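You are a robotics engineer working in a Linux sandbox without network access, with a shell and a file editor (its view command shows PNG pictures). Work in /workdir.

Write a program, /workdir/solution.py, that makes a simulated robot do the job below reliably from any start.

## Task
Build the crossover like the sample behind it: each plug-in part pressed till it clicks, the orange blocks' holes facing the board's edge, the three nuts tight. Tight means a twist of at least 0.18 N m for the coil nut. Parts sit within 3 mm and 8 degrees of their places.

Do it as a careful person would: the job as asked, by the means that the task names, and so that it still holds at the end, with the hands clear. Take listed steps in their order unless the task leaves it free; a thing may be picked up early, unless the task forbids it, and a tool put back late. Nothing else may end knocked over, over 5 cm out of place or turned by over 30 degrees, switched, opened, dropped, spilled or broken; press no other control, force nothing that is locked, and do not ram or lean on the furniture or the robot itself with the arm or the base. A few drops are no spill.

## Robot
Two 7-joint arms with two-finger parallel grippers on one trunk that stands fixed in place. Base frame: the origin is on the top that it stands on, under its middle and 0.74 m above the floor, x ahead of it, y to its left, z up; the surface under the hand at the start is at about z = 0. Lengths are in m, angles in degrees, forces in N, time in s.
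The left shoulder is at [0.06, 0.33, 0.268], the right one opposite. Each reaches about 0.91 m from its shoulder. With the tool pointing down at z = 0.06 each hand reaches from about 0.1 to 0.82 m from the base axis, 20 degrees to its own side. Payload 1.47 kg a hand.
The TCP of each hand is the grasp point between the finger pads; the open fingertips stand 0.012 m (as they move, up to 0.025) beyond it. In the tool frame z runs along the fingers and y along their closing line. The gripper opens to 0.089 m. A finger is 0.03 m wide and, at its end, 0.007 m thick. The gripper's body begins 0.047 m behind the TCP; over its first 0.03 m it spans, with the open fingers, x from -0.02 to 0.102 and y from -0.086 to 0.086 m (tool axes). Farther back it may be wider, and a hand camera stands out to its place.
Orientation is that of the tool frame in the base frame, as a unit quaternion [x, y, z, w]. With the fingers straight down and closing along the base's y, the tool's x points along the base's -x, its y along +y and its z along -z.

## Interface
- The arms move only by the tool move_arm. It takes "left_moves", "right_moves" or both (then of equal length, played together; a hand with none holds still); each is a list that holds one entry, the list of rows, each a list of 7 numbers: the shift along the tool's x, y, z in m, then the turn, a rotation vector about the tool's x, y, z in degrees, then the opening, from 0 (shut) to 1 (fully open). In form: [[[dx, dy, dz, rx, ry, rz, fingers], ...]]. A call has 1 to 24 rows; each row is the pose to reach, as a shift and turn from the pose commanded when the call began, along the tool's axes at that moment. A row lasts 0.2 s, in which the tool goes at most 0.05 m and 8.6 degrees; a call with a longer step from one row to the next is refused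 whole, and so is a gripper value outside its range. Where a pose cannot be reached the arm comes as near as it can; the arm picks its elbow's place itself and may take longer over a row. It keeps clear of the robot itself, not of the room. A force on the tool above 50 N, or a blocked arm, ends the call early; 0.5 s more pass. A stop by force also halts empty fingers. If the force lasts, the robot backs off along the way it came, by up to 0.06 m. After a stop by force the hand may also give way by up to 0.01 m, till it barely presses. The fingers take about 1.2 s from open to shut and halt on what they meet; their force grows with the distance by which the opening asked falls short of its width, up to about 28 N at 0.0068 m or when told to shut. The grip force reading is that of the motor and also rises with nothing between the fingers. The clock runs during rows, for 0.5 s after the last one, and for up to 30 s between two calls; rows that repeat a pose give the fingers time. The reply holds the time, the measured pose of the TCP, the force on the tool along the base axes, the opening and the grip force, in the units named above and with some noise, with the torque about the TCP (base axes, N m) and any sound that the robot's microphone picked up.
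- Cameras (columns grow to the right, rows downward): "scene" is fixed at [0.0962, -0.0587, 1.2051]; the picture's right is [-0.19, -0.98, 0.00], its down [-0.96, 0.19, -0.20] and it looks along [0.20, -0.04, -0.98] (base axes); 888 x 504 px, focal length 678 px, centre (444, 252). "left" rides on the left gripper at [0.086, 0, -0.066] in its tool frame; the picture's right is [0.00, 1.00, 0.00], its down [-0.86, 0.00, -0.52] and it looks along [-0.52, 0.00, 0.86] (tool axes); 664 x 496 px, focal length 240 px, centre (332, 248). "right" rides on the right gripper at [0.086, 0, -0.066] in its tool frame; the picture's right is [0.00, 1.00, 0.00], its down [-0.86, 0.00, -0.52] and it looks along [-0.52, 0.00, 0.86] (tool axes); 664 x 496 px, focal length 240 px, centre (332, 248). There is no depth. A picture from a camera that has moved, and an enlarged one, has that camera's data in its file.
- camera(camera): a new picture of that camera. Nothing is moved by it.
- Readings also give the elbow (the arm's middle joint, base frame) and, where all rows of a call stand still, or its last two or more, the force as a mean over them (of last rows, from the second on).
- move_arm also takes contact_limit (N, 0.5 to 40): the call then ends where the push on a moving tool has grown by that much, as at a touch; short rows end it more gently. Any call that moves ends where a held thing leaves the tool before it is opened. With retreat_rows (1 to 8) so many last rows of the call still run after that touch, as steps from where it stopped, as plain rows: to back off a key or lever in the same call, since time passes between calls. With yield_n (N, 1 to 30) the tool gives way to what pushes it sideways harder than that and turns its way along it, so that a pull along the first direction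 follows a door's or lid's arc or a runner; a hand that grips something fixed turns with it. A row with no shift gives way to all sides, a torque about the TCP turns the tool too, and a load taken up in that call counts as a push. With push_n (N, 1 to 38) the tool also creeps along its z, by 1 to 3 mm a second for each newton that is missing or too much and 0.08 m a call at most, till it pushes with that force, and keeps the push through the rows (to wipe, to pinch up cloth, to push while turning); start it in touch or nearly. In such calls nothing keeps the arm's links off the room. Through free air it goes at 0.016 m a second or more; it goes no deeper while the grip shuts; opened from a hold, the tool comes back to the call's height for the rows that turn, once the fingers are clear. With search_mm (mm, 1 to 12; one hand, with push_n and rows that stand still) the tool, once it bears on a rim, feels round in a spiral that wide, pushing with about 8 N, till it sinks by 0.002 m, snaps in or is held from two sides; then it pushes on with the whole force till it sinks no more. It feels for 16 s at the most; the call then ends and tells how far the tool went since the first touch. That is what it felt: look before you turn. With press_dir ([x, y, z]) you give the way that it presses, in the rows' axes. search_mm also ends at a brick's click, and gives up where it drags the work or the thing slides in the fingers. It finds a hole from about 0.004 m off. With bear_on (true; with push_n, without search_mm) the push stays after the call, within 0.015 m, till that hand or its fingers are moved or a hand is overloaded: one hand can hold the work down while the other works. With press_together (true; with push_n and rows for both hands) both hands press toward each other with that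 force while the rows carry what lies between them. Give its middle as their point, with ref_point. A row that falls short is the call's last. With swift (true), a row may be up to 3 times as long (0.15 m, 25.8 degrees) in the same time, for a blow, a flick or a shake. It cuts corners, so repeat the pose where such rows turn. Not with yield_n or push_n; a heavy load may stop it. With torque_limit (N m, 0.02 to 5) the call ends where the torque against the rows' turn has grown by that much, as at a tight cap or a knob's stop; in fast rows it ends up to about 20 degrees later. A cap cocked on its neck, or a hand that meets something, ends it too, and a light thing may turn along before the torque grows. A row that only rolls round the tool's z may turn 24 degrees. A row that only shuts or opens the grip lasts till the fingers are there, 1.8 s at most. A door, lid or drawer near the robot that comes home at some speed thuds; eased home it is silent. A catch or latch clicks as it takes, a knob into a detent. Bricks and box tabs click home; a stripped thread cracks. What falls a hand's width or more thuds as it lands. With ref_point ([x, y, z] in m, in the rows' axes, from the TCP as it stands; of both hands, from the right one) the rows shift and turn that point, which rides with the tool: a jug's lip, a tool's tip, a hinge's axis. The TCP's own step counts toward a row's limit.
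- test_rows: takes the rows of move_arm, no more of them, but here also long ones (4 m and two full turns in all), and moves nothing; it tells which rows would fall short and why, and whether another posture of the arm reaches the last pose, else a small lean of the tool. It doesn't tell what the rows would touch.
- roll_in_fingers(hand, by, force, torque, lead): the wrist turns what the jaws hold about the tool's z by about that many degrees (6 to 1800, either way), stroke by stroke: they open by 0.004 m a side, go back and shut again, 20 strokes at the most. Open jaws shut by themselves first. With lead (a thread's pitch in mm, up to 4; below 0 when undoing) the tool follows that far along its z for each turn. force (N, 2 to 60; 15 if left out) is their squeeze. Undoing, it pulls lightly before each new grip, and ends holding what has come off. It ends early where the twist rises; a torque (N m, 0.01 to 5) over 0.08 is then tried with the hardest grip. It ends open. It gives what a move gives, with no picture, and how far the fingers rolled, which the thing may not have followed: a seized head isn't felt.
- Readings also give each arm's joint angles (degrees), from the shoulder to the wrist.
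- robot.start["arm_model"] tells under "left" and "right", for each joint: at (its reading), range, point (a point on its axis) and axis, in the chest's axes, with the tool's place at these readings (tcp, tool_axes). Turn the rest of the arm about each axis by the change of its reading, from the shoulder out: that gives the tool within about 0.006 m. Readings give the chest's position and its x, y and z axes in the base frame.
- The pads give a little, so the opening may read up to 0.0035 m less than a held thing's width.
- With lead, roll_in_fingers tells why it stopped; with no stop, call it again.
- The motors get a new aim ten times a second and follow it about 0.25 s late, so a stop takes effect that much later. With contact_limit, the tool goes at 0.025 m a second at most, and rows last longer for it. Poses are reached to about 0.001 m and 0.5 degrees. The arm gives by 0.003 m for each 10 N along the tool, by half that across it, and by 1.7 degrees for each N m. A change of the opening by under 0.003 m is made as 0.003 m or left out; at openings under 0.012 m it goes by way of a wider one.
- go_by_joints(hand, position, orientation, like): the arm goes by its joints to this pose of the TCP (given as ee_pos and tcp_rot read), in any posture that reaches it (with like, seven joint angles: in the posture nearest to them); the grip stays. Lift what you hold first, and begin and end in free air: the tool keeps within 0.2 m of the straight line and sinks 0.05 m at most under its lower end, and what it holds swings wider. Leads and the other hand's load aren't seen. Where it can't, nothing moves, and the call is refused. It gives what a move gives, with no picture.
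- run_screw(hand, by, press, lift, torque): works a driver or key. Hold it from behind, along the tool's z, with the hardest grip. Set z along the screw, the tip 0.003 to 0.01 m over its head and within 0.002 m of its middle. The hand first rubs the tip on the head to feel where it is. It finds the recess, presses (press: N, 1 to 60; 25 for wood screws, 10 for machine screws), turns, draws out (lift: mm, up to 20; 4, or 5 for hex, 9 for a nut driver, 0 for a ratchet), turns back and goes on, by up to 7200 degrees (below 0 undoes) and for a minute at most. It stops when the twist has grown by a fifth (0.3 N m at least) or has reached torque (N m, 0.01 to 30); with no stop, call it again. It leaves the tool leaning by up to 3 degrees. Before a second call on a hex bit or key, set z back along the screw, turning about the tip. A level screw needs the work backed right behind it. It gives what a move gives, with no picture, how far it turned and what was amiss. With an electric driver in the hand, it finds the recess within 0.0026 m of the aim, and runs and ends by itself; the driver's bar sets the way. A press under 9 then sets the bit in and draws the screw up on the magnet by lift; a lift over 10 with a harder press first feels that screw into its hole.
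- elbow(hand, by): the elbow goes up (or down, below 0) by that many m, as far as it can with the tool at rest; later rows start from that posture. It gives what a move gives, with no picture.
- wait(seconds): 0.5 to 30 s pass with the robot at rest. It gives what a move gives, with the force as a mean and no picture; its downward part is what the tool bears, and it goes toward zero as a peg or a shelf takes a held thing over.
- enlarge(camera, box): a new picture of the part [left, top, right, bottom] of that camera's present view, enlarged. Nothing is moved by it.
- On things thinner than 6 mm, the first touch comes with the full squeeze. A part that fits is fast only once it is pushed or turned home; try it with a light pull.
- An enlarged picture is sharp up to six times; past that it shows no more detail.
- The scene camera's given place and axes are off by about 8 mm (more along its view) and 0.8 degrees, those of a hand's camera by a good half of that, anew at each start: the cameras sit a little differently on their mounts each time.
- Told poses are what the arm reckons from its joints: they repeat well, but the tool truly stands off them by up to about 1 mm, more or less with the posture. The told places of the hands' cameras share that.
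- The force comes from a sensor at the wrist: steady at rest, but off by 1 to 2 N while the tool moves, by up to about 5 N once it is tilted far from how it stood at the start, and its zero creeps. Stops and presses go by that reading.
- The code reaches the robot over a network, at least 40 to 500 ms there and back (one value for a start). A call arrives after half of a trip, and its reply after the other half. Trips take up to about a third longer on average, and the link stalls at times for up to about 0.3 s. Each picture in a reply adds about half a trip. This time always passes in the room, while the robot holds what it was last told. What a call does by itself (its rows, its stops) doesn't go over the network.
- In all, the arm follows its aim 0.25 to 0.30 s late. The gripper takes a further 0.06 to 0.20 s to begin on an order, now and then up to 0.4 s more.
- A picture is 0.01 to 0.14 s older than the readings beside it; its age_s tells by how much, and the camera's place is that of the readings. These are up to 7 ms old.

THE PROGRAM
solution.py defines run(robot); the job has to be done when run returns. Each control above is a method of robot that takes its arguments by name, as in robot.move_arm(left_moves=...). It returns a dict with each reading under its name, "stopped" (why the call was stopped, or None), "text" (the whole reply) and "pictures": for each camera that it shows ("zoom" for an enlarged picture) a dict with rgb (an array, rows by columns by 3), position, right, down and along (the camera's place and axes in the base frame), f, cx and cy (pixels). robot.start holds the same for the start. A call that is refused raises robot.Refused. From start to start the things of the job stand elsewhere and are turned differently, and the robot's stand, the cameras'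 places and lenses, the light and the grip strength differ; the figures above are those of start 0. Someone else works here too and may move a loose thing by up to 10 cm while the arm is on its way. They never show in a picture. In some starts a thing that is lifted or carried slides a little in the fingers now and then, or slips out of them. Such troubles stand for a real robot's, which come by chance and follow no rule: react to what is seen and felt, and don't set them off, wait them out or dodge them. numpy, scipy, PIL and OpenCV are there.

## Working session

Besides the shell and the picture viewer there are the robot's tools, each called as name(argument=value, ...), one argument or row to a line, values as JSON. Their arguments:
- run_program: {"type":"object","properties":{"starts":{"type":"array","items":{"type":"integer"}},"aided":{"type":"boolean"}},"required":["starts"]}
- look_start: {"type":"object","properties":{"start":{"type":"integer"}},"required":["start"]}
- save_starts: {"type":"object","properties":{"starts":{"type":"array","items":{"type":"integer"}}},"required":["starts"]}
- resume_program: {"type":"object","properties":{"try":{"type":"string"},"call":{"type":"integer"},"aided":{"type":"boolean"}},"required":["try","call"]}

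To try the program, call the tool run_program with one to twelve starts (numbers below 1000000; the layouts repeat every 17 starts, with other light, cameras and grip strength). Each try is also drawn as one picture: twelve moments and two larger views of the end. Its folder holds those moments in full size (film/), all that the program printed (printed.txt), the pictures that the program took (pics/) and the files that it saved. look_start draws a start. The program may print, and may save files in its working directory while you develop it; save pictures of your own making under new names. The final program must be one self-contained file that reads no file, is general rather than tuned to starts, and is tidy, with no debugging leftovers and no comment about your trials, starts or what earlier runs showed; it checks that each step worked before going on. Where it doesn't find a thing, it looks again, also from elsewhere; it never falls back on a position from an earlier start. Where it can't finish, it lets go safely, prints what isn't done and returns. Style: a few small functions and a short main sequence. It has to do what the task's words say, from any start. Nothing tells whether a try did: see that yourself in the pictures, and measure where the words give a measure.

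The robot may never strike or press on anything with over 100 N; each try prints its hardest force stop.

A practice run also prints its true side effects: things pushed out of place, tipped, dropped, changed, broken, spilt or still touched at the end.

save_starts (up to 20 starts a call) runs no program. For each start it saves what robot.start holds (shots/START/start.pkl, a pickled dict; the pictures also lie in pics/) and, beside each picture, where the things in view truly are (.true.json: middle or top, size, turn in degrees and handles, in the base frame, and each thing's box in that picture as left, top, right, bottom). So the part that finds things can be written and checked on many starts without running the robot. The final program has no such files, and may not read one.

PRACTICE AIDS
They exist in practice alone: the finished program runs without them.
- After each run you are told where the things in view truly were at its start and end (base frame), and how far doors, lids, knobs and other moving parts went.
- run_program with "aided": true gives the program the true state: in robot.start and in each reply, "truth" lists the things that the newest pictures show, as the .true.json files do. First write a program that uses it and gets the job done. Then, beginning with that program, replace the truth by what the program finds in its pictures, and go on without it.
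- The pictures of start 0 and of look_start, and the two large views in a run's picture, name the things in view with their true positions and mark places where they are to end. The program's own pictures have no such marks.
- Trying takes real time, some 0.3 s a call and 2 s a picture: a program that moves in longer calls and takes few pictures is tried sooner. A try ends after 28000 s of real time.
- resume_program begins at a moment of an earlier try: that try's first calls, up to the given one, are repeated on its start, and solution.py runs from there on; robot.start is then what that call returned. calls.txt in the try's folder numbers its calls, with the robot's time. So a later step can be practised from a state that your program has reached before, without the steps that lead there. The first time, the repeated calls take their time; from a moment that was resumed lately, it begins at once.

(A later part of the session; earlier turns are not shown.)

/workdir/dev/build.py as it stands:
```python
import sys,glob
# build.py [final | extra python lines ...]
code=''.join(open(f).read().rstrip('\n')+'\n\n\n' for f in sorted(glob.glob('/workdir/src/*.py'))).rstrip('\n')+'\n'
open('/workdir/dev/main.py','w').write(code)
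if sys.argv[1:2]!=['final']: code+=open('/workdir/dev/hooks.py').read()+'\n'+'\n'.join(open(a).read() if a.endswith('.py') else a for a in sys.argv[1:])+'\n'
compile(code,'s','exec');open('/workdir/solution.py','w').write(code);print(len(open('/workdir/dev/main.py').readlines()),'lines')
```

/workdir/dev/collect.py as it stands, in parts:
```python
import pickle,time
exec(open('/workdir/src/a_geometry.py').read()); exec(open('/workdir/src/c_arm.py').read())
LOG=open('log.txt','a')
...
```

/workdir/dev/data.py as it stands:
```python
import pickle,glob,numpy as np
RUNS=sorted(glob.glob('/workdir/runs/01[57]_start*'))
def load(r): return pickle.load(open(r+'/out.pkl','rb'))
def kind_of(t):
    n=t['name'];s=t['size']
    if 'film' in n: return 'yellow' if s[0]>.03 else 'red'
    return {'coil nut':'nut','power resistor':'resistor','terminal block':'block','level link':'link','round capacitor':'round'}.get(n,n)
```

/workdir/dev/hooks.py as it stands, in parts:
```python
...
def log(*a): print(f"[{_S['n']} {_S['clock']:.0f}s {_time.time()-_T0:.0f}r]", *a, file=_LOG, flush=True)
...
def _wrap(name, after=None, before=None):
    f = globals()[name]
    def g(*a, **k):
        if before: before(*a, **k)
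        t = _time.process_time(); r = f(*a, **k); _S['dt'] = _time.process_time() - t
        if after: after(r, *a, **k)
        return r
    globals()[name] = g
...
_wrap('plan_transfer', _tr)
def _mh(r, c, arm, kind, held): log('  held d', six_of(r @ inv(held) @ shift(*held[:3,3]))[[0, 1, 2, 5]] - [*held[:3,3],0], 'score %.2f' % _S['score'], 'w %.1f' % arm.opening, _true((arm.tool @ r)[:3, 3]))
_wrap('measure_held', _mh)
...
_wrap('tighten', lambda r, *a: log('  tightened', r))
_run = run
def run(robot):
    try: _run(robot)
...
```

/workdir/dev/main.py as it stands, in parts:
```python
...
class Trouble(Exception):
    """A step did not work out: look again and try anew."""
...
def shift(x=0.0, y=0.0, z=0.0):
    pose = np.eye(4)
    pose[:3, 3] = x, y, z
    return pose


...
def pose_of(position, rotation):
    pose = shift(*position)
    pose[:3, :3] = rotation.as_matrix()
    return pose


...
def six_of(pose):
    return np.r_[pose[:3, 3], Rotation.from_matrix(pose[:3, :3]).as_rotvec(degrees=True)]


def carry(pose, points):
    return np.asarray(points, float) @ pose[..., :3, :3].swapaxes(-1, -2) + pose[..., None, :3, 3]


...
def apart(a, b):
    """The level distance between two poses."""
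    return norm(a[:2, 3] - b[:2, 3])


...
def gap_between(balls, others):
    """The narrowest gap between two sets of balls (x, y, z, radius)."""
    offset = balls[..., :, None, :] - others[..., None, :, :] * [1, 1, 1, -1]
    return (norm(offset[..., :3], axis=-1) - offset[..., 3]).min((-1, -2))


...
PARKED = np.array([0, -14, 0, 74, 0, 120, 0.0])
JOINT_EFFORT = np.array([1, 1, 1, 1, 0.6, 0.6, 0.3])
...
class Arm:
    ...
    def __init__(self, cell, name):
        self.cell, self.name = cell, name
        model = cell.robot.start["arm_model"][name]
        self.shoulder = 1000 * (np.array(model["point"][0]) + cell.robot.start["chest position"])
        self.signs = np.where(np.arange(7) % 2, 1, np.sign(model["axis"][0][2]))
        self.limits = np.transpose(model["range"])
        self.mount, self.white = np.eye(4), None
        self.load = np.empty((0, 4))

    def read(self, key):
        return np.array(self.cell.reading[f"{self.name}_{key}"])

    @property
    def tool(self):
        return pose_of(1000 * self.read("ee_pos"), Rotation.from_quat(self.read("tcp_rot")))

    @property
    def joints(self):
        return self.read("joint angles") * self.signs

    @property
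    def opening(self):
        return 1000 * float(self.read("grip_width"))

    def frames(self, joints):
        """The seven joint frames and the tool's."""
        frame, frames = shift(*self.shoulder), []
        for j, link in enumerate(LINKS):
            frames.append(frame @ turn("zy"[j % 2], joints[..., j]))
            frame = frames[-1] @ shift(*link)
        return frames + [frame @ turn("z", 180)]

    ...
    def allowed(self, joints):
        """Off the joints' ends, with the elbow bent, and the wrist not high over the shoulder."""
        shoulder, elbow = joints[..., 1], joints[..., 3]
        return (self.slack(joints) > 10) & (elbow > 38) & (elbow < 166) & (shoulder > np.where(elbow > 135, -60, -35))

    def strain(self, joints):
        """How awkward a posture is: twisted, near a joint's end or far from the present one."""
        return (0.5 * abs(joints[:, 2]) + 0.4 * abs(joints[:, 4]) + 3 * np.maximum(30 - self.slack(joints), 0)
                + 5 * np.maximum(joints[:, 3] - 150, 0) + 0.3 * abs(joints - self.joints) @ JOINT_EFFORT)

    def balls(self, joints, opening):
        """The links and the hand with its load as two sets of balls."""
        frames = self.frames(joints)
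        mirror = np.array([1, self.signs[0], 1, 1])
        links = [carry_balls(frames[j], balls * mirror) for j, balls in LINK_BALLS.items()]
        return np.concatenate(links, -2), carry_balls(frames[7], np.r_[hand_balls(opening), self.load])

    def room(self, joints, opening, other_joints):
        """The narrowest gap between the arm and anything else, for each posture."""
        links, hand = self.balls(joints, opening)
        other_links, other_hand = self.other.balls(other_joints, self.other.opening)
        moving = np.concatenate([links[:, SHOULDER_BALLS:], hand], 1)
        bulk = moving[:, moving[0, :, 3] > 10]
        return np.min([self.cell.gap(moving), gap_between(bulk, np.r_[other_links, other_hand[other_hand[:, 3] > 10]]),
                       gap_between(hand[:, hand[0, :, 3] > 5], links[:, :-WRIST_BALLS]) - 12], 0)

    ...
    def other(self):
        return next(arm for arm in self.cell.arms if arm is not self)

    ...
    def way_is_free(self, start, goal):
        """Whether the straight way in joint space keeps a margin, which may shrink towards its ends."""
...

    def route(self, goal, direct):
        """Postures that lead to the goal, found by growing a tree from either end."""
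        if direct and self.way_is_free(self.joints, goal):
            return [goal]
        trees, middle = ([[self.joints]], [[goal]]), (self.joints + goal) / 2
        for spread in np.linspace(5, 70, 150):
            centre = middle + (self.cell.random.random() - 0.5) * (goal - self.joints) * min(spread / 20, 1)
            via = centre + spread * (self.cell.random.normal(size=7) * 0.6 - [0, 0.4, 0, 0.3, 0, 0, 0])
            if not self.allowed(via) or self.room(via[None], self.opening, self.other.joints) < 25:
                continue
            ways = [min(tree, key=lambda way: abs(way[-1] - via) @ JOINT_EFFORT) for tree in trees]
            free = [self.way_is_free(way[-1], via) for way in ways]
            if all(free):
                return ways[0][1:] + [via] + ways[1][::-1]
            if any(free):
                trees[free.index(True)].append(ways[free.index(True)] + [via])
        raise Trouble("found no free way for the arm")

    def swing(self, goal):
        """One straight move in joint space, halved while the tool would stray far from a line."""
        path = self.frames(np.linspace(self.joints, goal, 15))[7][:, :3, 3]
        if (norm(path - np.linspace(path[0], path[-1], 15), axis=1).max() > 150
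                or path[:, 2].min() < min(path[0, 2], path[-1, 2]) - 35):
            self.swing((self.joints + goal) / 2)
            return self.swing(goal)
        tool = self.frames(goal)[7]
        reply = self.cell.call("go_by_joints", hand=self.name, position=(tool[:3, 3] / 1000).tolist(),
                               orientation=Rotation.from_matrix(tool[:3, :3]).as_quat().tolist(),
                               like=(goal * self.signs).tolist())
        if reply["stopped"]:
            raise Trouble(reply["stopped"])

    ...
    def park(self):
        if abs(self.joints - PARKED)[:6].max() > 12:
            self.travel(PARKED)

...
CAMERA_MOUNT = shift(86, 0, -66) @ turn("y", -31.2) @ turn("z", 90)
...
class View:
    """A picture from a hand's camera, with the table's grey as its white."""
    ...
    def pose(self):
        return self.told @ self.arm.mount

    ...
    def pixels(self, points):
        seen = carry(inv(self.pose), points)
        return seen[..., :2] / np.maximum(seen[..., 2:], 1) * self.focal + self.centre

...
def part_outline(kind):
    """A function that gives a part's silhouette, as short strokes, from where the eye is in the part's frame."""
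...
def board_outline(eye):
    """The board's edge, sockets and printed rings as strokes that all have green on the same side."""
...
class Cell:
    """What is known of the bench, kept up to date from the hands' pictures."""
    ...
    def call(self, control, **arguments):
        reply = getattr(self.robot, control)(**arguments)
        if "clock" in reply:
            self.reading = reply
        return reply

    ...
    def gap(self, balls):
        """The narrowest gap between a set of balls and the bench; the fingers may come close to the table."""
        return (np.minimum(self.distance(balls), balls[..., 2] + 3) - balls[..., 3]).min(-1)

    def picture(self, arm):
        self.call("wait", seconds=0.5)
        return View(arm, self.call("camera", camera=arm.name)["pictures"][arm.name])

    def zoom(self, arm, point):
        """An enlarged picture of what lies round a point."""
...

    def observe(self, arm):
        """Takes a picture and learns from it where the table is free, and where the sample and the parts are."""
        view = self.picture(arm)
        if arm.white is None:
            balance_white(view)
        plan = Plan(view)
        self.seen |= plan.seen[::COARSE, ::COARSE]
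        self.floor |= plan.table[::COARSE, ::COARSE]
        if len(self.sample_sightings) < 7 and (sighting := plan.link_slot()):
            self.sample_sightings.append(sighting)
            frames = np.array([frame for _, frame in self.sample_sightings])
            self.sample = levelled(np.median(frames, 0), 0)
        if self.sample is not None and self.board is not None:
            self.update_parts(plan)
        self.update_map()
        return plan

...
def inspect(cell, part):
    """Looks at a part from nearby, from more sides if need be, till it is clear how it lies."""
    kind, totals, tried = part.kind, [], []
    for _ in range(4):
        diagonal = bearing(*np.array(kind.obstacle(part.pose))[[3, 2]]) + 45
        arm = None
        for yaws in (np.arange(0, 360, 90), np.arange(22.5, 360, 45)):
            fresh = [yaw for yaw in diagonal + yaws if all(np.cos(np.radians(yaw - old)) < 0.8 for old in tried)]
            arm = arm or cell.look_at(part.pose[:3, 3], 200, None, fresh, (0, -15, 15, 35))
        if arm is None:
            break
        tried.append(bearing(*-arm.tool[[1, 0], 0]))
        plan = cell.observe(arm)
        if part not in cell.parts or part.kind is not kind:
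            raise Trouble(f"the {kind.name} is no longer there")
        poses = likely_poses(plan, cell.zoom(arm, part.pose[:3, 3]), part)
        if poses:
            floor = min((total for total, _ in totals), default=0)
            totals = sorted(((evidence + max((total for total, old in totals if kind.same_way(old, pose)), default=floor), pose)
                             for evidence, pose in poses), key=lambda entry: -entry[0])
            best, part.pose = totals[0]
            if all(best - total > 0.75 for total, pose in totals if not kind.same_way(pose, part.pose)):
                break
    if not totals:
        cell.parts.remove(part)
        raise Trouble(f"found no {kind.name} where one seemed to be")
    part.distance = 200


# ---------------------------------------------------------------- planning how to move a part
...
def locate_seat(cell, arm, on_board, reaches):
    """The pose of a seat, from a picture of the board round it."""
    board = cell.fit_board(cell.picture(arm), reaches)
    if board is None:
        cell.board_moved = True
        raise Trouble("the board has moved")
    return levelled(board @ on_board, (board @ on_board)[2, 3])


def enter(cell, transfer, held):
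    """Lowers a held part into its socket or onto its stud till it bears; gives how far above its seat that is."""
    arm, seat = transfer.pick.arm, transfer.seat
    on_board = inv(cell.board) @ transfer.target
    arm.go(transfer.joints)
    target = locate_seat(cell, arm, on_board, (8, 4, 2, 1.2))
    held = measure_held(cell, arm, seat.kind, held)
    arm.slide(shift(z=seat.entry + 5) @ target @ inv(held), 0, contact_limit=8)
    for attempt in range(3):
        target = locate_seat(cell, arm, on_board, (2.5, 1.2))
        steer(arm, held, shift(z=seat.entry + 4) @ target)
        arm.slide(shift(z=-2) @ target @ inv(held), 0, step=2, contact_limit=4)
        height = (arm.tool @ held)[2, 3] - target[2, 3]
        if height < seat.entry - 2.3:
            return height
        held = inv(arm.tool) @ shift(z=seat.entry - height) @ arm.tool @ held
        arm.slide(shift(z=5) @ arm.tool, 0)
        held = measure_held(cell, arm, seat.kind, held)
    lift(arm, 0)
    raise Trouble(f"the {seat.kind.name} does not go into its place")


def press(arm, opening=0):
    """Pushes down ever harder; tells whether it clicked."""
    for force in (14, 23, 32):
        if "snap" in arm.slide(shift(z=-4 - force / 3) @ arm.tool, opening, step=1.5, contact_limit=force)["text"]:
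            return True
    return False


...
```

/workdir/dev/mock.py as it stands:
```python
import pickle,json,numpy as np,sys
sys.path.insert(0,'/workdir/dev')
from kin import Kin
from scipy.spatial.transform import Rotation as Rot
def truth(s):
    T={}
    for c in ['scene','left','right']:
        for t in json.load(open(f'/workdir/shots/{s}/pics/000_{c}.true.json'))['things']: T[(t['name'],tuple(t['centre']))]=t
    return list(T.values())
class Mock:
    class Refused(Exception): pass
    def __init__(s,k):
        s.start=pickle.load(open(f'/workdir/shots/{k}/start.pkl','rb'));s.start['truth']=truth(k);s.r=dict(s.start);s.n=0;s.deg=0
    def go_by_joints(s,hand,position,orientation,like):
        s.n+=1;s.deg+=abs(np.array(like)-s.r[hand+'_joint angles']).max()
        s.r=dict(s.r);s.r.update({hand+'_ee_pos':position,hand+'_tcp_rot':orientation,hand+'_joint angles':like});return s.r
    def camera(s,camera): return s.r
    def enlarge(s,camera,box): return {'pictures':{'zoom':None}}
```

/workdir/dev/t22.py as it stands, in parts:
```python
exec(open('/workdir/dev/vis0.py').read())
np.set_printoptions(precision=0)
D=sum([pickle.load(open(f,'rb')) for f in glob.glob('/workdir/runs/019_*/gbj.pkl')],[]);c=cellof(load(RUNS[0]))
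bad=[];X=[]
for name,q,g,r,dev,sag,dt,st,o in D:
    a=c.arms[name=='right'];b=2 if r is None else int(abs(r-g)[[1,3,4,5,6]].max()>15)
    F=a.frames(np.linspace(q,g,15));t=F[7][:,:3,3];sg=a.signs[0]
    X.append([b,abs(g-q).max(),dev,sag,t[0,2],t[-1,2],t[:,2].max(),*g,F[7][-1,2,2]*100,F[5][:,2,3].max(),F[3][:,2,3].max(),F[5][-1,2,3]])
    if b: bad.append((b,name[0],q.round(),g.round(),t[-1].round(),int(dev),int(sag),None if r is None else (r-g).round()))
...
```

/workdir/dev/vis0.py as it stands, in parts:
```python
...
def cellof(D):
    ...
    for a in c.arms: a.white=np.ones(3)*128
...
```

```bash
cd /workdir; cat >> dev/t22.py <<'E'
print()
for b in bad: print(b[0],b[1],*[' '.join('%d'%x for x in v)+' |' for v in (b[2],b[3],b[4])],b[5],b[6],'' if b[7] is None else ' '.join('%d'%x for x in b[7]))
import collections;print(collections.Counter(d[7] for d in D))
E
python dev/t22.py | tail -28
```

```text
1 l -13 0 -39 79 53 84 -25 | 31 9 -87 90 62 -19 -58 | 340 -214 720 | 108 0 -42 -6 50 -6 11 -6 -20
2 l -10 -26 -26 88 -17 78 78 | -9 -32 -39 106 99 12 -44 | 295 -144 695 | 138 0 
2 l 6 -14 3 113 -19 64 -6 | -51 -6 3 120 -111 91 -114 | 207 -171 551 | 114 7 
1 l -6 -21 -7 102 -21 51 11 | -7 -6 -24 99 37 -23 -8 | 492 -63 744 | 89 0 71 -18 -43 -10 19 -16 -47
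1 l 58 -30 -53 86 77 -26 -52 | -60 -3 -26 94 -19 -8 -10 | 126 -287 729 | 124 0 23 0 -24 -2 -16 1 15
2 r 40 -15 10 123 -108 98 -116 | 13 -23 44 147 -128 131 -98 | 301 -144 623 | 18 0 
1 r 34 -29 0 137 18 -9 -28 | 14 -8 8 149 -6 -67 -42 | 516 -113 486 | 25 0 63 -37 -54 -7 -168 104 137
2 l -30 -12 21 76 5 66 -31 | -66 -5 22 126 12 -50 -56 | 444 -90 606 | 115 0 
1 l -30 -12 21 76 5 66 -31 | -8 -15 18 97 -62 38 0 | 615 376 678 | 42 4 20 37 15 -56 160 -108 167
1 l 10 -26 -12 108 -18 39 11 | -8 -25 -17 124 -30 2 9 | 544 109 597 | 14 0 47 -16 -29 -7 -53 24 34
2 l 25 -9 -56 64 -38 129 -7 | -15 16 2 66 -74 140 58 | 334 53 576 | 29 0 
2 l -34 -2 13 146 -83 84 -10 | -10 6 -66 148 -136 91 -16 | 22 -187 340 | 37 0 
1 l 23 -17 -13 103 -37 60 -5 | 31 -53 -34 138 -104 51 69 | 476 113 517 | 47 0 -27 11 13 -1 8 -21 5
1 r 5 -17 -3 82 24 62 -47 | 7 -12 21 97 24 5 85 | 565 -45 736 | 26 0 -22 43 88 -44 65 -59 -124
1 r -15 31 110 53 90 -54 -39 | -5 27 89 61 77 -22 -41 | 543 104 775 | 14 0 11 -11 -31 -3 28 12 -8
2 r 13 -26 -10 116 80 112 -41 | -5 -27 -27 129 119 148 -74 | 221 -326 706 | 27 0 
2 l 18 14 -72 88 -21 128 -106 | 2 21 -81 97 -42 85 -93 | 45 -166 426 | 18 7 
2 l -8 -11 -6 96 -84 -13 -63 | -48 4 -29 86 -97 -5 -117 | 313 -277 633 | 101 0 
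2 l -12 -23 16 114 -7 67 118 | -43 -10 1 116 117 93 105 | 542 199 635 | 142 31 
1 r 38 -12 0 90 -39 28 -46 | 23 -8 22 97 -15 -23 9 | 395 115 806 | 33 0 -27 -2 19 -2 -12 -1 18
2 r 31 8 5 97 -40 68 70 | 56 14 32 89 -17 44 127 | 149 336 403 | 85 1 
1 r 11 -30 36 145 48 42 102 | 22 -53 33 137 -1 26 108 | 278 43 529 | 34 0 14 6 -9 -1 -25 3 18
1 r 6 -23 -5 130 44 33 37 | 30 -54 17 136 -46 36 21 | 346 -78 579 | 33 0 57 32 -19 -24 148 -110 -154
2 r 69 -10 -9 116 9 9 6 | 47 1 30 119 -33 -51 69 | 65 259 585 | 55 0 
2 r 57 -8 -10 109 13 10 32 | 81 6 -6 87 22 87 65 | 106 181 377 | 72 0 
2 r -15 -10 59 87 27 49 13 | -4 -2 58 90 37 30 17 | 400 214 603 | 4 0 
Counter({None: 1389, 'it found no way there; nothing moved': 14})
```

```bash
cd /workdir; cat > dev/t23.py <<'E'
exec(open('/workdir/dev/vis0.py').read())
np.set_printoptions(precision=0)
D=sum([pickle.load(open(f,'rb')) for f in glob.glob('/workdir/runs/019_*/gbj.pkl')],[]);c=cellof(load(RUNS[0]));X=[]
for name,q,g,r,dev,sag,dt,st,o in D:
    a=c.arms[name=='right'];b=2 if r is None else int(abs(r-g)[[1,3,4,5,6]].max()>15)
    way=np.linspace(q,g,12);L,H=a.balls(way,89);ol,oh=a.other.balls(o,89);M=np.concatenate([L[:,4:],H],1)
    X.append([b,abs(g-q).max(),(np.hypot(M[...,0],M[...,1])-M[...,3]).min(),gap_between(M,np.r_[ol,oh]).min(),gap_between(H,L[:,:-7]).min(),dt*10,a.frames(way)[7][:,2,2].max()*100])
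X=np.array(X);print(X[X[:,0]>0][:,[0,1,2,3,4,6]].astype(int).tolist())
for j,e in((2,[0,50,60,80,100,150,999]),(3,[0,25,40,60,80,120,999]),(4,[0,40,60,80,120,999])):
    print(j,[(e[k],int(m.sum()),int((X[m,0]>0).sum())) for k in range(len(e)-1) for m in[(X[:,j]>=e[k])&(X[:,j]<e[k+1])]])
ok=X[:,0]==0;print([(s,round(X[ok&(abs(X[:,1]-s)<5),5].mean())/10) for s in(10,20,30,45,60,90)])
E
python dev/t23.py
```

```text
[[1, 103, 199, 70, 161, 18], [2, 122, 65, 117, 170, 26], [2, 108, 182, 56, 156, 34], [1, 74, 228, 189, 156, 25], [1, 118, 46, 133, 152, 43], [2, 34, 112, 246, 82, 91], [1, 57, 237, 291, 87, 26], [2, 115, 238, 158, 118, 31], [1, 66, 253, 537, 180, -14], [1, 36, 213, 330, 180, -19], [2, 65, 172, 212, 70, -28], [2, 79, 66, 18, 156, 43], [1, 73, 137, 296, 184, -16], [1, 131, 230, 310, 182, 0], [1, 32, 268, 203, 111, 29], [2, 38, 247, 308, 41, 54], [2, 42, 102, 32, 92, -45], [2, 54, 102, -1, 167, 10], [2, 123, 235, 266, 155, 43], [1, 55, 204, 120, 156, 38], [2, 56, 69, 15, 179, -78], [1, 49, 70, 189, 190, -36], [1, 89, 128, 270, 191, -20], [2, 62, 77, -3, 116, 25], [2, 77, 94, 16, 161, -34], [2, 19, 176, -2, 188, -39]]
2 [(0, 23, 1), (50, 21, 0), (60, 57, 5), (80, 45, 1), (100, 171, 5), (150, 1086, 14)]
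3 [(0, 19, 3), (25, 28, 1), (40, 45, 1), (60, 31, 1), (80, 78, 1), (120, 1197, 16)]
4 [(0, 8, 0), (40, 45, 1), (60, 45, 1), (80, 190, 6), (120, 1115, 18)]
[(10, 1.5), (20, 1.7), (30, 1.8), (45, 2.1), (60, 2.4), (90, 2.9)]
```

```bash
cd /workdir
python - <<'E'
s=open('src/c_arm.py').read()
a=s.index('    def route');b=s.index('        tool = self.frames(goal)[7]')
s=s[:a]+'''    def route(self, goal, direct):
        """Postures that lead to the goal, found by growing a tree from either end."""
        if direct and self.way_is_free(self.joints, goal):
            return [goal]
        trees, random = ([[self.joints]], [[goal]]), self.cell.random
        for spread in np.linspace(4, 70, 250):
            share = 0.5 + random.uniform(-0.5, 0.5) * min(spread / 15, 1)
            detour = spread * random.normal([0, -0.4, 0, -0.3, 0, 0, 0], [0.6, 0.5, 0.3, 0.5, 0.3, 0.3, 0.6])
            detour[5] += detour[3] - detour[1]
            via = self.joints + share * (goal - self.joints) + detour
            if not self.allowed(via) or self.room(via[None], self.opening, self.other.joints) < 20:
                continue
            ways = [min(tree, key=lambda way: abs(way[-1] - via) @ JOINT_EFFORT) for tree in trees]
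            free = [self.way_is_free(way[-1], via) for way in ways]
            if all(free):
                return ways[0][1:] + [via] + ways[1][::-1]
            if any(free):
                trees[free.index(True)].append(ways[free.index(True)] + [via])
        raise Trouble("found no free way for the arm")

    def swing(self, goal):
        """A straight move in joint space; in short pieces where the tool strays from a line or leans far."""
        tools = self.frames(np.linspace(self.joints, goal, 15))[7]
        path, leans = tools[:, :3, 3], tools[:, 2, 2].max() > -0.55
        strays = norm(path - np.linspace(path[0], path[-1], 15), axis=1).max() > 150
        sags = path[:, 2].min() < min(path[0, 2], path[-1, 2]) - 35
        if (leans or strays or sags) and abs(goal - self.joints).max() > 28 and pieces:
            self.swing((self.joints + goal) / 2, pieces - 1)
            return self.swing(goal, pieces - 1)
'''.replace('def swing(self, goal)','def swing(self, goal, pieces=4)').replace('pieces=4','halvings=4').replace('and pieces:','and halvings:').replace('pieces - 1','halvings - 1')+s[b:]
s=s.replace("other_hand[other_hand[:, 3] > 10]]),","other_hand]) - 30,")
s=s.replace("+ 5 * np.maximum(joints[:, 3] - 150, 0) +","+ 5 * np.maximum(joints[:, 3] - 150, 0) + 80 * (joints[:, 5] < 0)\n                +")
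open('src/c_arm.py','w').write(s)
s=open('src/d_vision.py').read()
s=s.replace('''    @property
    def eye(self):''','''    @property
    def tool(self):
        """Where the tool was when the picture was taken."""
        return self.told @ inv(self.arm.told_mount)

    @property
    def eye(self):''')
open('src/d_vision.py','w').write(s)
E
cat > dev/t24.py <<'E'
import sys,time;sys.path.insert(0,'/workdir/dev')
from mock import *
exec(open('/workdir/dev/main.py').read());np.set_printoptions(precision=2,suppress=True)
for k in range(17):
    m=Mock(k);c=Cell(m);o=[]
    for a in c.arms:
        p=m.start['pictures'][a.name];a.white=1;v=View(a,p);o.append(six_of(inv(CAMERA_MOUNT)@inv(a.tool)@v.told))
        t=time.time()
        try: a.park();o.append(m.n)
        except Trouble as e: o.append(('FAIL',a.joints.round(),a.tool[:3,3].round()))
    print(k,*o)
E
python dev/build.py; sed -i 's/s.r=dict(s.start);/s.r=dict(s.start,stopped=None);/' dev/mock.py; python dev/t24.py
```

```text
1330 lines
0 [-0.07  0.03  1.3  -0.02  0.04 -0.01] 1 [ 0.59 -1.03 -0.62 -0.05  0.02  0.06] ('FAIL', array([  79.,  -44.,  -46.,  119.,  -30.,   94., -140.]), array([ 406., -278.,  347.]))
1 [-0.5  -0.64  0.67 -0.01 -0.07 -0.  ] 6 [ 0.4  -0.19 -0.46  0.04 -0.03  0.02] 7
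2 [-0.63 -1.48  0.51  0.04 -0.02  0.08] 1 [ 0.12  0.37  0.03  0.14 -0.03  0.03] 2
3 [ 0.33 -1.22  0.08 -0.01 -0.04 -0.07] 2 [-0.5   0.04 -0.45  0.   -0.08 -0.03] 4
4 [-0.87 -0.46  0.77  0.04  0.04 -0.15] 4 [ 0.6  -0.24 -0.38  0.06  0.01 -0.11] 5
5 [-0.83 -0.55  1.04  0.03  0.15 -0.03] 1 [ 0.7  -0.16 -0.06  0.1   0.15 -0.06] 2
6 [-0.3  -0.41  0.68  0.05  0.02  0.1 ] 1 [ 0.5  -0.28 -0.25  0.11  0.05  0.05] 2
7 [0.1  0.25 1.32 0.09 0.04 0.05] 1 [ 0.67 -0.46 -0.72  0.08 -0.03  0.05] 2
8 [-0.1  -1.63  0.18  0.06  0.02  0.06] 1 [-0.37  0.25 -0.16  0.1   0.02 -0.01] 2
9 [ 0.8  -1.65  0.4   0.07 -0.04 -0.03] 1 [-0.77 -0.17 -0.1   0.15 -0.   -0.06] ('FAIL', array([  72.,  -53.,  -38.,  127.,  -30.,   98., -138.]), array([ 355., -297.,  343.]))
10 [-0.05 -1.88  0.35  0.01  0.09 -0.02] 1 [-0.5  -0.19  0.12  0.05  0.05 -0.  ] 2
11 [ 0.6  -1.08  0.05  0.14 -0.04  0.06] 1 [-0.36 -0.38 -0.34  0.11  0.05  0.06] 2
12 [ 0.5  -1.32  0.25  0.05  0.1  -0.07] ('FAIL', array([-108.,  -46.,   82.,  106.,   46.,   85.,  145.]), array([551., 316., 250.])) [-1.1  -0.53 -0.09  0.05  0.1  -0.07] 1
13 [ 0.3  -1.34 -0.11  0.04 -0.01 -0.02] 1 [-0.5  -0.02 -0.36 -0.    0.02  0.03] 2
14 [-0.5  -1.51  0.37  0.05 -0.07 -0.01] 2 [ 0.16  0.31  0.07  0.06 -0.09 -0.01] 3
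15 [-1.   -0.84  1.01  0.04 -0.05  0.04] 1 [ 0.33  0.19 -0.12  0.08 -0.01 -0.02] 6
16 [ 0.   -0.31  0.83 -0.08 -0.07  0.07] 1 [ 0.37 -0.53 -0.09 -0.05 -0.07  0.11] 9
```

```bash
cd /workdir; cat > dev/t25.py <<'E'
exec(open('/workdir/dev/vis0.py').read())
for r in RUNS[:4]:
    D=load(r);c=cellof(D)
    for a in c.arms:
        c.reading=D['start'];v=View(a,D['start']['pictures'][a.name]);s0=six_of(inv(CAMERA_MOUNT)@inv(a.tool)@v.told);o=[]
        for d in D['shots']:
            if d['hand']==a.name: c.reading=d['reading'];v=View(a,d['pic']);o.append(six_of(inv(CAMERA_MOUNT)@inv(a.tool)@v.told))
        print(r[-2:],a.name[0],s0[:3],np.median(o,0),np.std(o,0)[:3])
p=D['shots'][3]['pic'];print({k:v for k,v in p.items() if k!='rgb'});print(D['shots'][3]['reading']['left_tcp_rot'])
E
python dev/t25.py; cat runs/018_start17/pics/$(ls runs/018_start17/pics | grep zoom.json | head -1)
```

```text
17 l [ 0.2  -0.32  1.68] [-0.53 -0.77  0.87  0.05 -0.01  0.03] [0.92 0.57 0.34]
17 r [ 0.31 -1.06 -0.5 ] [ 0.08 -0.46 -0.33  0.01 -0.04  0.02] [0.49 0.46 0.24]
28 l [ 0.63 -1.05  0.77] [ 0.31 -0.85  0.44  0.06  0.01 -0.03] [0.52 0.47 0.15]
28 r [ 0.1  -0.6  -0.36] [ 0.1  -0.23 -0.57  0.04 -0.   -0.02] [0.39 0.38 0.3 ]
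18 l [ 0.7  -1.08  0.05] [-0.15 -0.49  0.41  0.07  0.06 -0.06] [0.55 0.44 0.29]
18 r [-0.23 -0.32 -0.43] [ 0.06 -0.42 -0.41  0.04  0.06 -0.04] [0.45 0.53 0.27]
19 l [ 0.19 -0.09  0.53] [-0.09 -0.45  0.63  0.05  0.   -0.07] [0.52 0.72 0.46]
19 r [ 0.2  -0.65 -0.6 ] [ 0.29 -0.36 -0.32  0.05  0.01 -0.03] [0.4  0.37 0.23]
{'position': array([ 0.38, -0.23,  0.22]), 'right': array([-0.34, -0.94,  0.  ]), 'down': array([-0.88,  0.32,  0.36]), 'along': array([-0.34,  0.12, -0.93]), 'f': 239.7, 'cx': 332.0, 'cy': 248.0, 'age_s': 0.1}
[0.981, -0.173, 0.086, 0.015]
{"position": [0.4648, -0.3015, 0.1802], "right": [0.4554, -0.8903, -0.002], "down": [-0.7601, -0.39, 0.5197], "along": [-0.4635, -0.2352, -0.8543], "f": 919.9, "cx": 356.9, "cy": 253.8, "age_s": 0.106}
```

```bash
cd /workdir
python - <<'E'
s=open('src/d_vision.py').read()
s=s.replace('''    @property
    def tool(self):
        """Where the tool was when the picture was taken."""
        return self.told @ inv(self.arm.told_mount)

''','')
open('src/d_vision.py','w').write(s)
s=open('src/c_arm.py').read()
s=s.replace('''        return pose_of(1000 * self.read("ee_pos"), Rotation.from_quat(self.read("tcp_rot")))
''','''        return pose_of(1000 * self.read("ee_pos"), Rotation.from_quat(self.read("tcp_rot"))) @ self.trim
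''')
s=s.replace('''        self.mount, self.white = np.eye(4), None
''','''        self.mount, self.white = np.eye(4), None  # the camera's corrections
        self.trim = np.eye(4)  # makes the tool's pose agree with the latest picture
''')
s=s.replace('''        tool = self.frames(goal)[7]
        reply''','''        tool, self.trim = tools[-1], np.eye(4)
        reply''')
s=s.replace('''        room = self.room(way, self.opening, self.other.joints)''','''        room = self.room(way, self.opening, self.other.joints)''')
open('src/c_arm.py','w').write(s)
s=open('src/e_cell.py').read()
a=s.index('    def picture(self, arm):');b=s.index('    def observe')
s=s[:a]+'''    def picture(self, arm, point=None):
        """A picture with the arm at rest: the whole view, or what lies round a point, enlarged."""
        self.call("wait", seconds=0.5)
        if point is None:
            view = View(arm, self.call("camera", camera=arm.name)["pictures"][arm.name])
        else:
            lens = self.robot.start["pictures"][arm.name]
            x, y, depth = carry(inv(arm.tool @ CAMERA_MOUNT @ arm.mount), [point])[0]
            size = np.array(lens["rgb"].shape[1::-1])
            half = size * min(70 * lens["f"] / depth / size[0], 0.45)
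            middle = np.clip(np.array([x, y]) * lens["f"] / depth + [lens["cx"], lens["cy"]], half, size - half)
            box = np.r_[middle - half, middle + half].astype(int).tolist()
            view = View(arm, self.call("enlarge", camera=arm.name, box=box)["pictures"]["zoom"])
        arm.trim = arm.trim @ inv(arm.tool) @ view.told @ inv(CAMERA_MOUNT)
        return view

'''+s[b:]
s=s.replace('cell.zoom(','cell.picture(')
s=s.replace('''    part.distance = 200
''','''    part.distance = 200
    cell.parts = [other for other in cell.parts if other is part or apart(other.pose, part.pose) > kind.size[1] / 2 + 5]
''')
open('src/e_cell.py','w').write(s)
s=open('src/f_job.py').read()
s=s.replace('cell.zoom(','cell.picture(')
s=s.replace('''step=2, contact_limit=4)''','''step=2, contact_limit=9)''').replace("shift(z=-2) @ target @ inv(held)","shift(z=-3) @ target @ inv(held)")
s=s.replace('''        held = inv(arm.tool) @ shift(z=seat.entry - height) @ arm.tool @ held
''','''        held = inv(arm.tool) @ shift(z=min(seat.entry - height, 0)) @ arm.tool @ held
''')
s=s.replace("for force in (14, 23, 32):","for force in (22, 33):")
open('src/f_job.py','w').write(s)
s=open('dev/hooks.py').read()
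s=s.replace("_run = run\n",'''def _draw(view, pts, name, crop=None):
    a = np.ascontiguousarray(np.uint8(255 * (view.raw[..., ::-1] / 255) ** .7))
    for p in view.pixels(pts):
        if abs(p).max() < 5000: cv2.circle(a, tuple(np.int32(p * 16)), 12, (0, 0, 255), -1, cv2.LINE_AA, 4)
    cv2.imwrite(f"o{_S['n']:04d}_{name}.jpg", a)
def _fp(r, view, kind, pose, reaches=None, *a):
    if reaches: 
        _draw(view, carry(r[0], part_outline(kind)((inv(r[0]) @ view.pose)[:3, 3])[:, 0]), 'held' if len(reaches) == 2 else 'hover')
        _pickle.dump((view.raw, view.focal, view.centre, view.told, view.arm.mount, view.arm.white, view.arm.tool, view.arm.opening, kind.name, pose, r), open(f"d{_S['n']:04d}.pkl", 'wb'))
_wrap('fit_part', _fp)
_ofb = Cell.fit_board
def _fb(self, view, reaches):
    r = _ofb(self, view, reaches); p = self.board if r is None else r
    _draw(view, carry(p, board_outline((inv(p) @ view.pose)[:3, 3])[:, 0]), 'board'); return r
Cell.fit_board = _fb
_wrap('steer', lambda r, arm, held, pose: log('  steered', np.round(six_of(inv(pose) @ arm.tool @ held), 2).tolist(), 'trim', six_of(arm.trim)[:3]))
_run = run
''')
s=s.replace("log('  held d',","log('  held', r[:3,3], 'trim', six_of(arm.trim)[:3], 'd',")
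open('dev/hooks.py','w').write(s)
E
cat > dev/t26.py <<'E'
import sys,time;sys.path.insert(0,'/workdir/dev')
from mock import *
exec(open('/workdir/dev/main.py').read());np.set_printoptions(precision=0,suppress=True,linewidth=200)
for k,i in((0,1),(9,1),(12,0)):
    m=Mock(k);c=Cell(m);a=c.arms[i]
    if i: c.arms[0].park()
    way=np.linspace(a.joints,PARKED,14);L,H=a.balls(way,89);print(a.room(way,89,a.other.joints),c.gap(H),c.gap(L[:,4:]),gap_between(H,L[:,:-7]),a.frames(way)[7][:,:3,3].T,sep='\n')
E
python dev/build.py; python dev/t26.py
```

```text
1328 lines
[-60. -60. -49. -37. -23.  -8.   8.  23.  37.  51.  63.  74.  83.  89.]
[ 64.  85. 110. 134. 149. 144. 144. 141. 142. 145. 135. 129. 124. 122.]
[-60. -60. -49. -37. -23.  -8.   8.  23.  37.  51.  63.  74.  83.  89.]
[151. 151. 149. 146. 143. 140. 137. 135. 131. 124. 117. 112. 109. 107.]
[[ 407.  406.  402.  397.  391.  385.  379.  375.  371.  369.  368.  369.  371.  374.]
 [-278. -296. -312. -323. -332. -337. -340. -341. -340. -338. -335. -333. -331. -330.]
 [ 346.  374.  400.  425.  447.  467.  485.  501.  515.  526.  536.  544.  551.  557.]]
[-60. -60. -60. -52. -35. -17.   1.  19.  35.  50.  63.  75.  83.  89.]
[ 96. 105. 119. 141. 141. 138. 140. 140. 142. 145. 136. 130. 125. 122.]
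[-60. -60. -60. -52. -35. -17.   1.  19.  35.  50.  63.  75.  83.  89.]
[146. 146. 144. 142. 139. 137. 134. 132. 129. 122. 115. 111. 108. 107.]
[[ 355.  356.  355.  353.  350.  347.  346.  345.  346.  349.  353.  359.  366.  374.]
 [-297. -313. -325. -335. -341. -344. -344. -343. -341. -338. -334. -332. -330. -330.]
 [ 343.  370.  396.  420.  443.  463.  482.  499.  513.  525.  535.  544.  551.  557.]]
[-60. -60. -60. -60. -58. -51. -35. -16.   4.  25.  45.  63.  78.  89.]
[ -7.   7.  54.  76.  61.  56.  60.  66.  79.  92.  96. 104. 113. 122.]
[-60. -60. -60. -60. -58. -51. -35. -16.   4.  25.  45.  63.  78.  89.]
[163. 161. 158. 155. 151. 148. 144. 141. 137. 130. 122. 115. 110. 107.]
[[552. 544. 529. 509. 486. 462. 440. 419. 403. 390. 381. 376. 374. 374.]
 [317. 351. 380. 401. 415. 421. 420. 413. 402. 388. 373. 357. 343. 330.]
 [251. 302. 350. 394. 434. 468. 496. 519. 537. 549. 556. 559. 559. 556.]]
```

```bash
cd /workdir && ls . src dev runs && wc -l src/*.py
```

```text
.:
dev
pics
runs
shots
solution.py
src
start0
view

dev:
__pycache__
boardfit.py
build.py
collect.py
data.py
exp1.py
exp_gbj.py
fits.pkl
fix008.pkl
hooks.py
k0.py
kin.py
lib0.py
main.py
mock.py
nonuts.py
s2.py
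sheet.py
spheres.py
summ.py
t1.py
t10.py
t11.py
t12.py
t13.py
t14.py
t15.py
t16.py
t17.py
t18.py
t19.py
t2.py
t20.py
t21.py
t22.py
t23.py
t24.py
t25.py
t26.py
t3.py
t4.py
t5.py
t6.py
t7.py
t8.py
t9.py
tile.py
vis0.py

runs:
002_start1
003_start0
004_start0
005_start0
006_start0
007_start0
008_start0
009_start0
010_start0
011_start0
012_start0
013_start0
014_start17
014_start28
015_start17
015_start28
016_start0
016_start17
016_start34
017_start18
017_start19
017_start23
017_start27
017_start30
017_start31
017_start32
018_start17
019_start17
019_start18
019_start19
019_start23

src:
a_geometry.py
b_parts.py
c_arm.py
d_vision.py
e_cell.py
f_job.py
   94 src/a_geometry.py
  113 src/b_parts.py
  220 src/c_arm.py
  329 src/d_vision.py
  229 src/e_cell.py
  342 src/f_job.py
 1327 total
```

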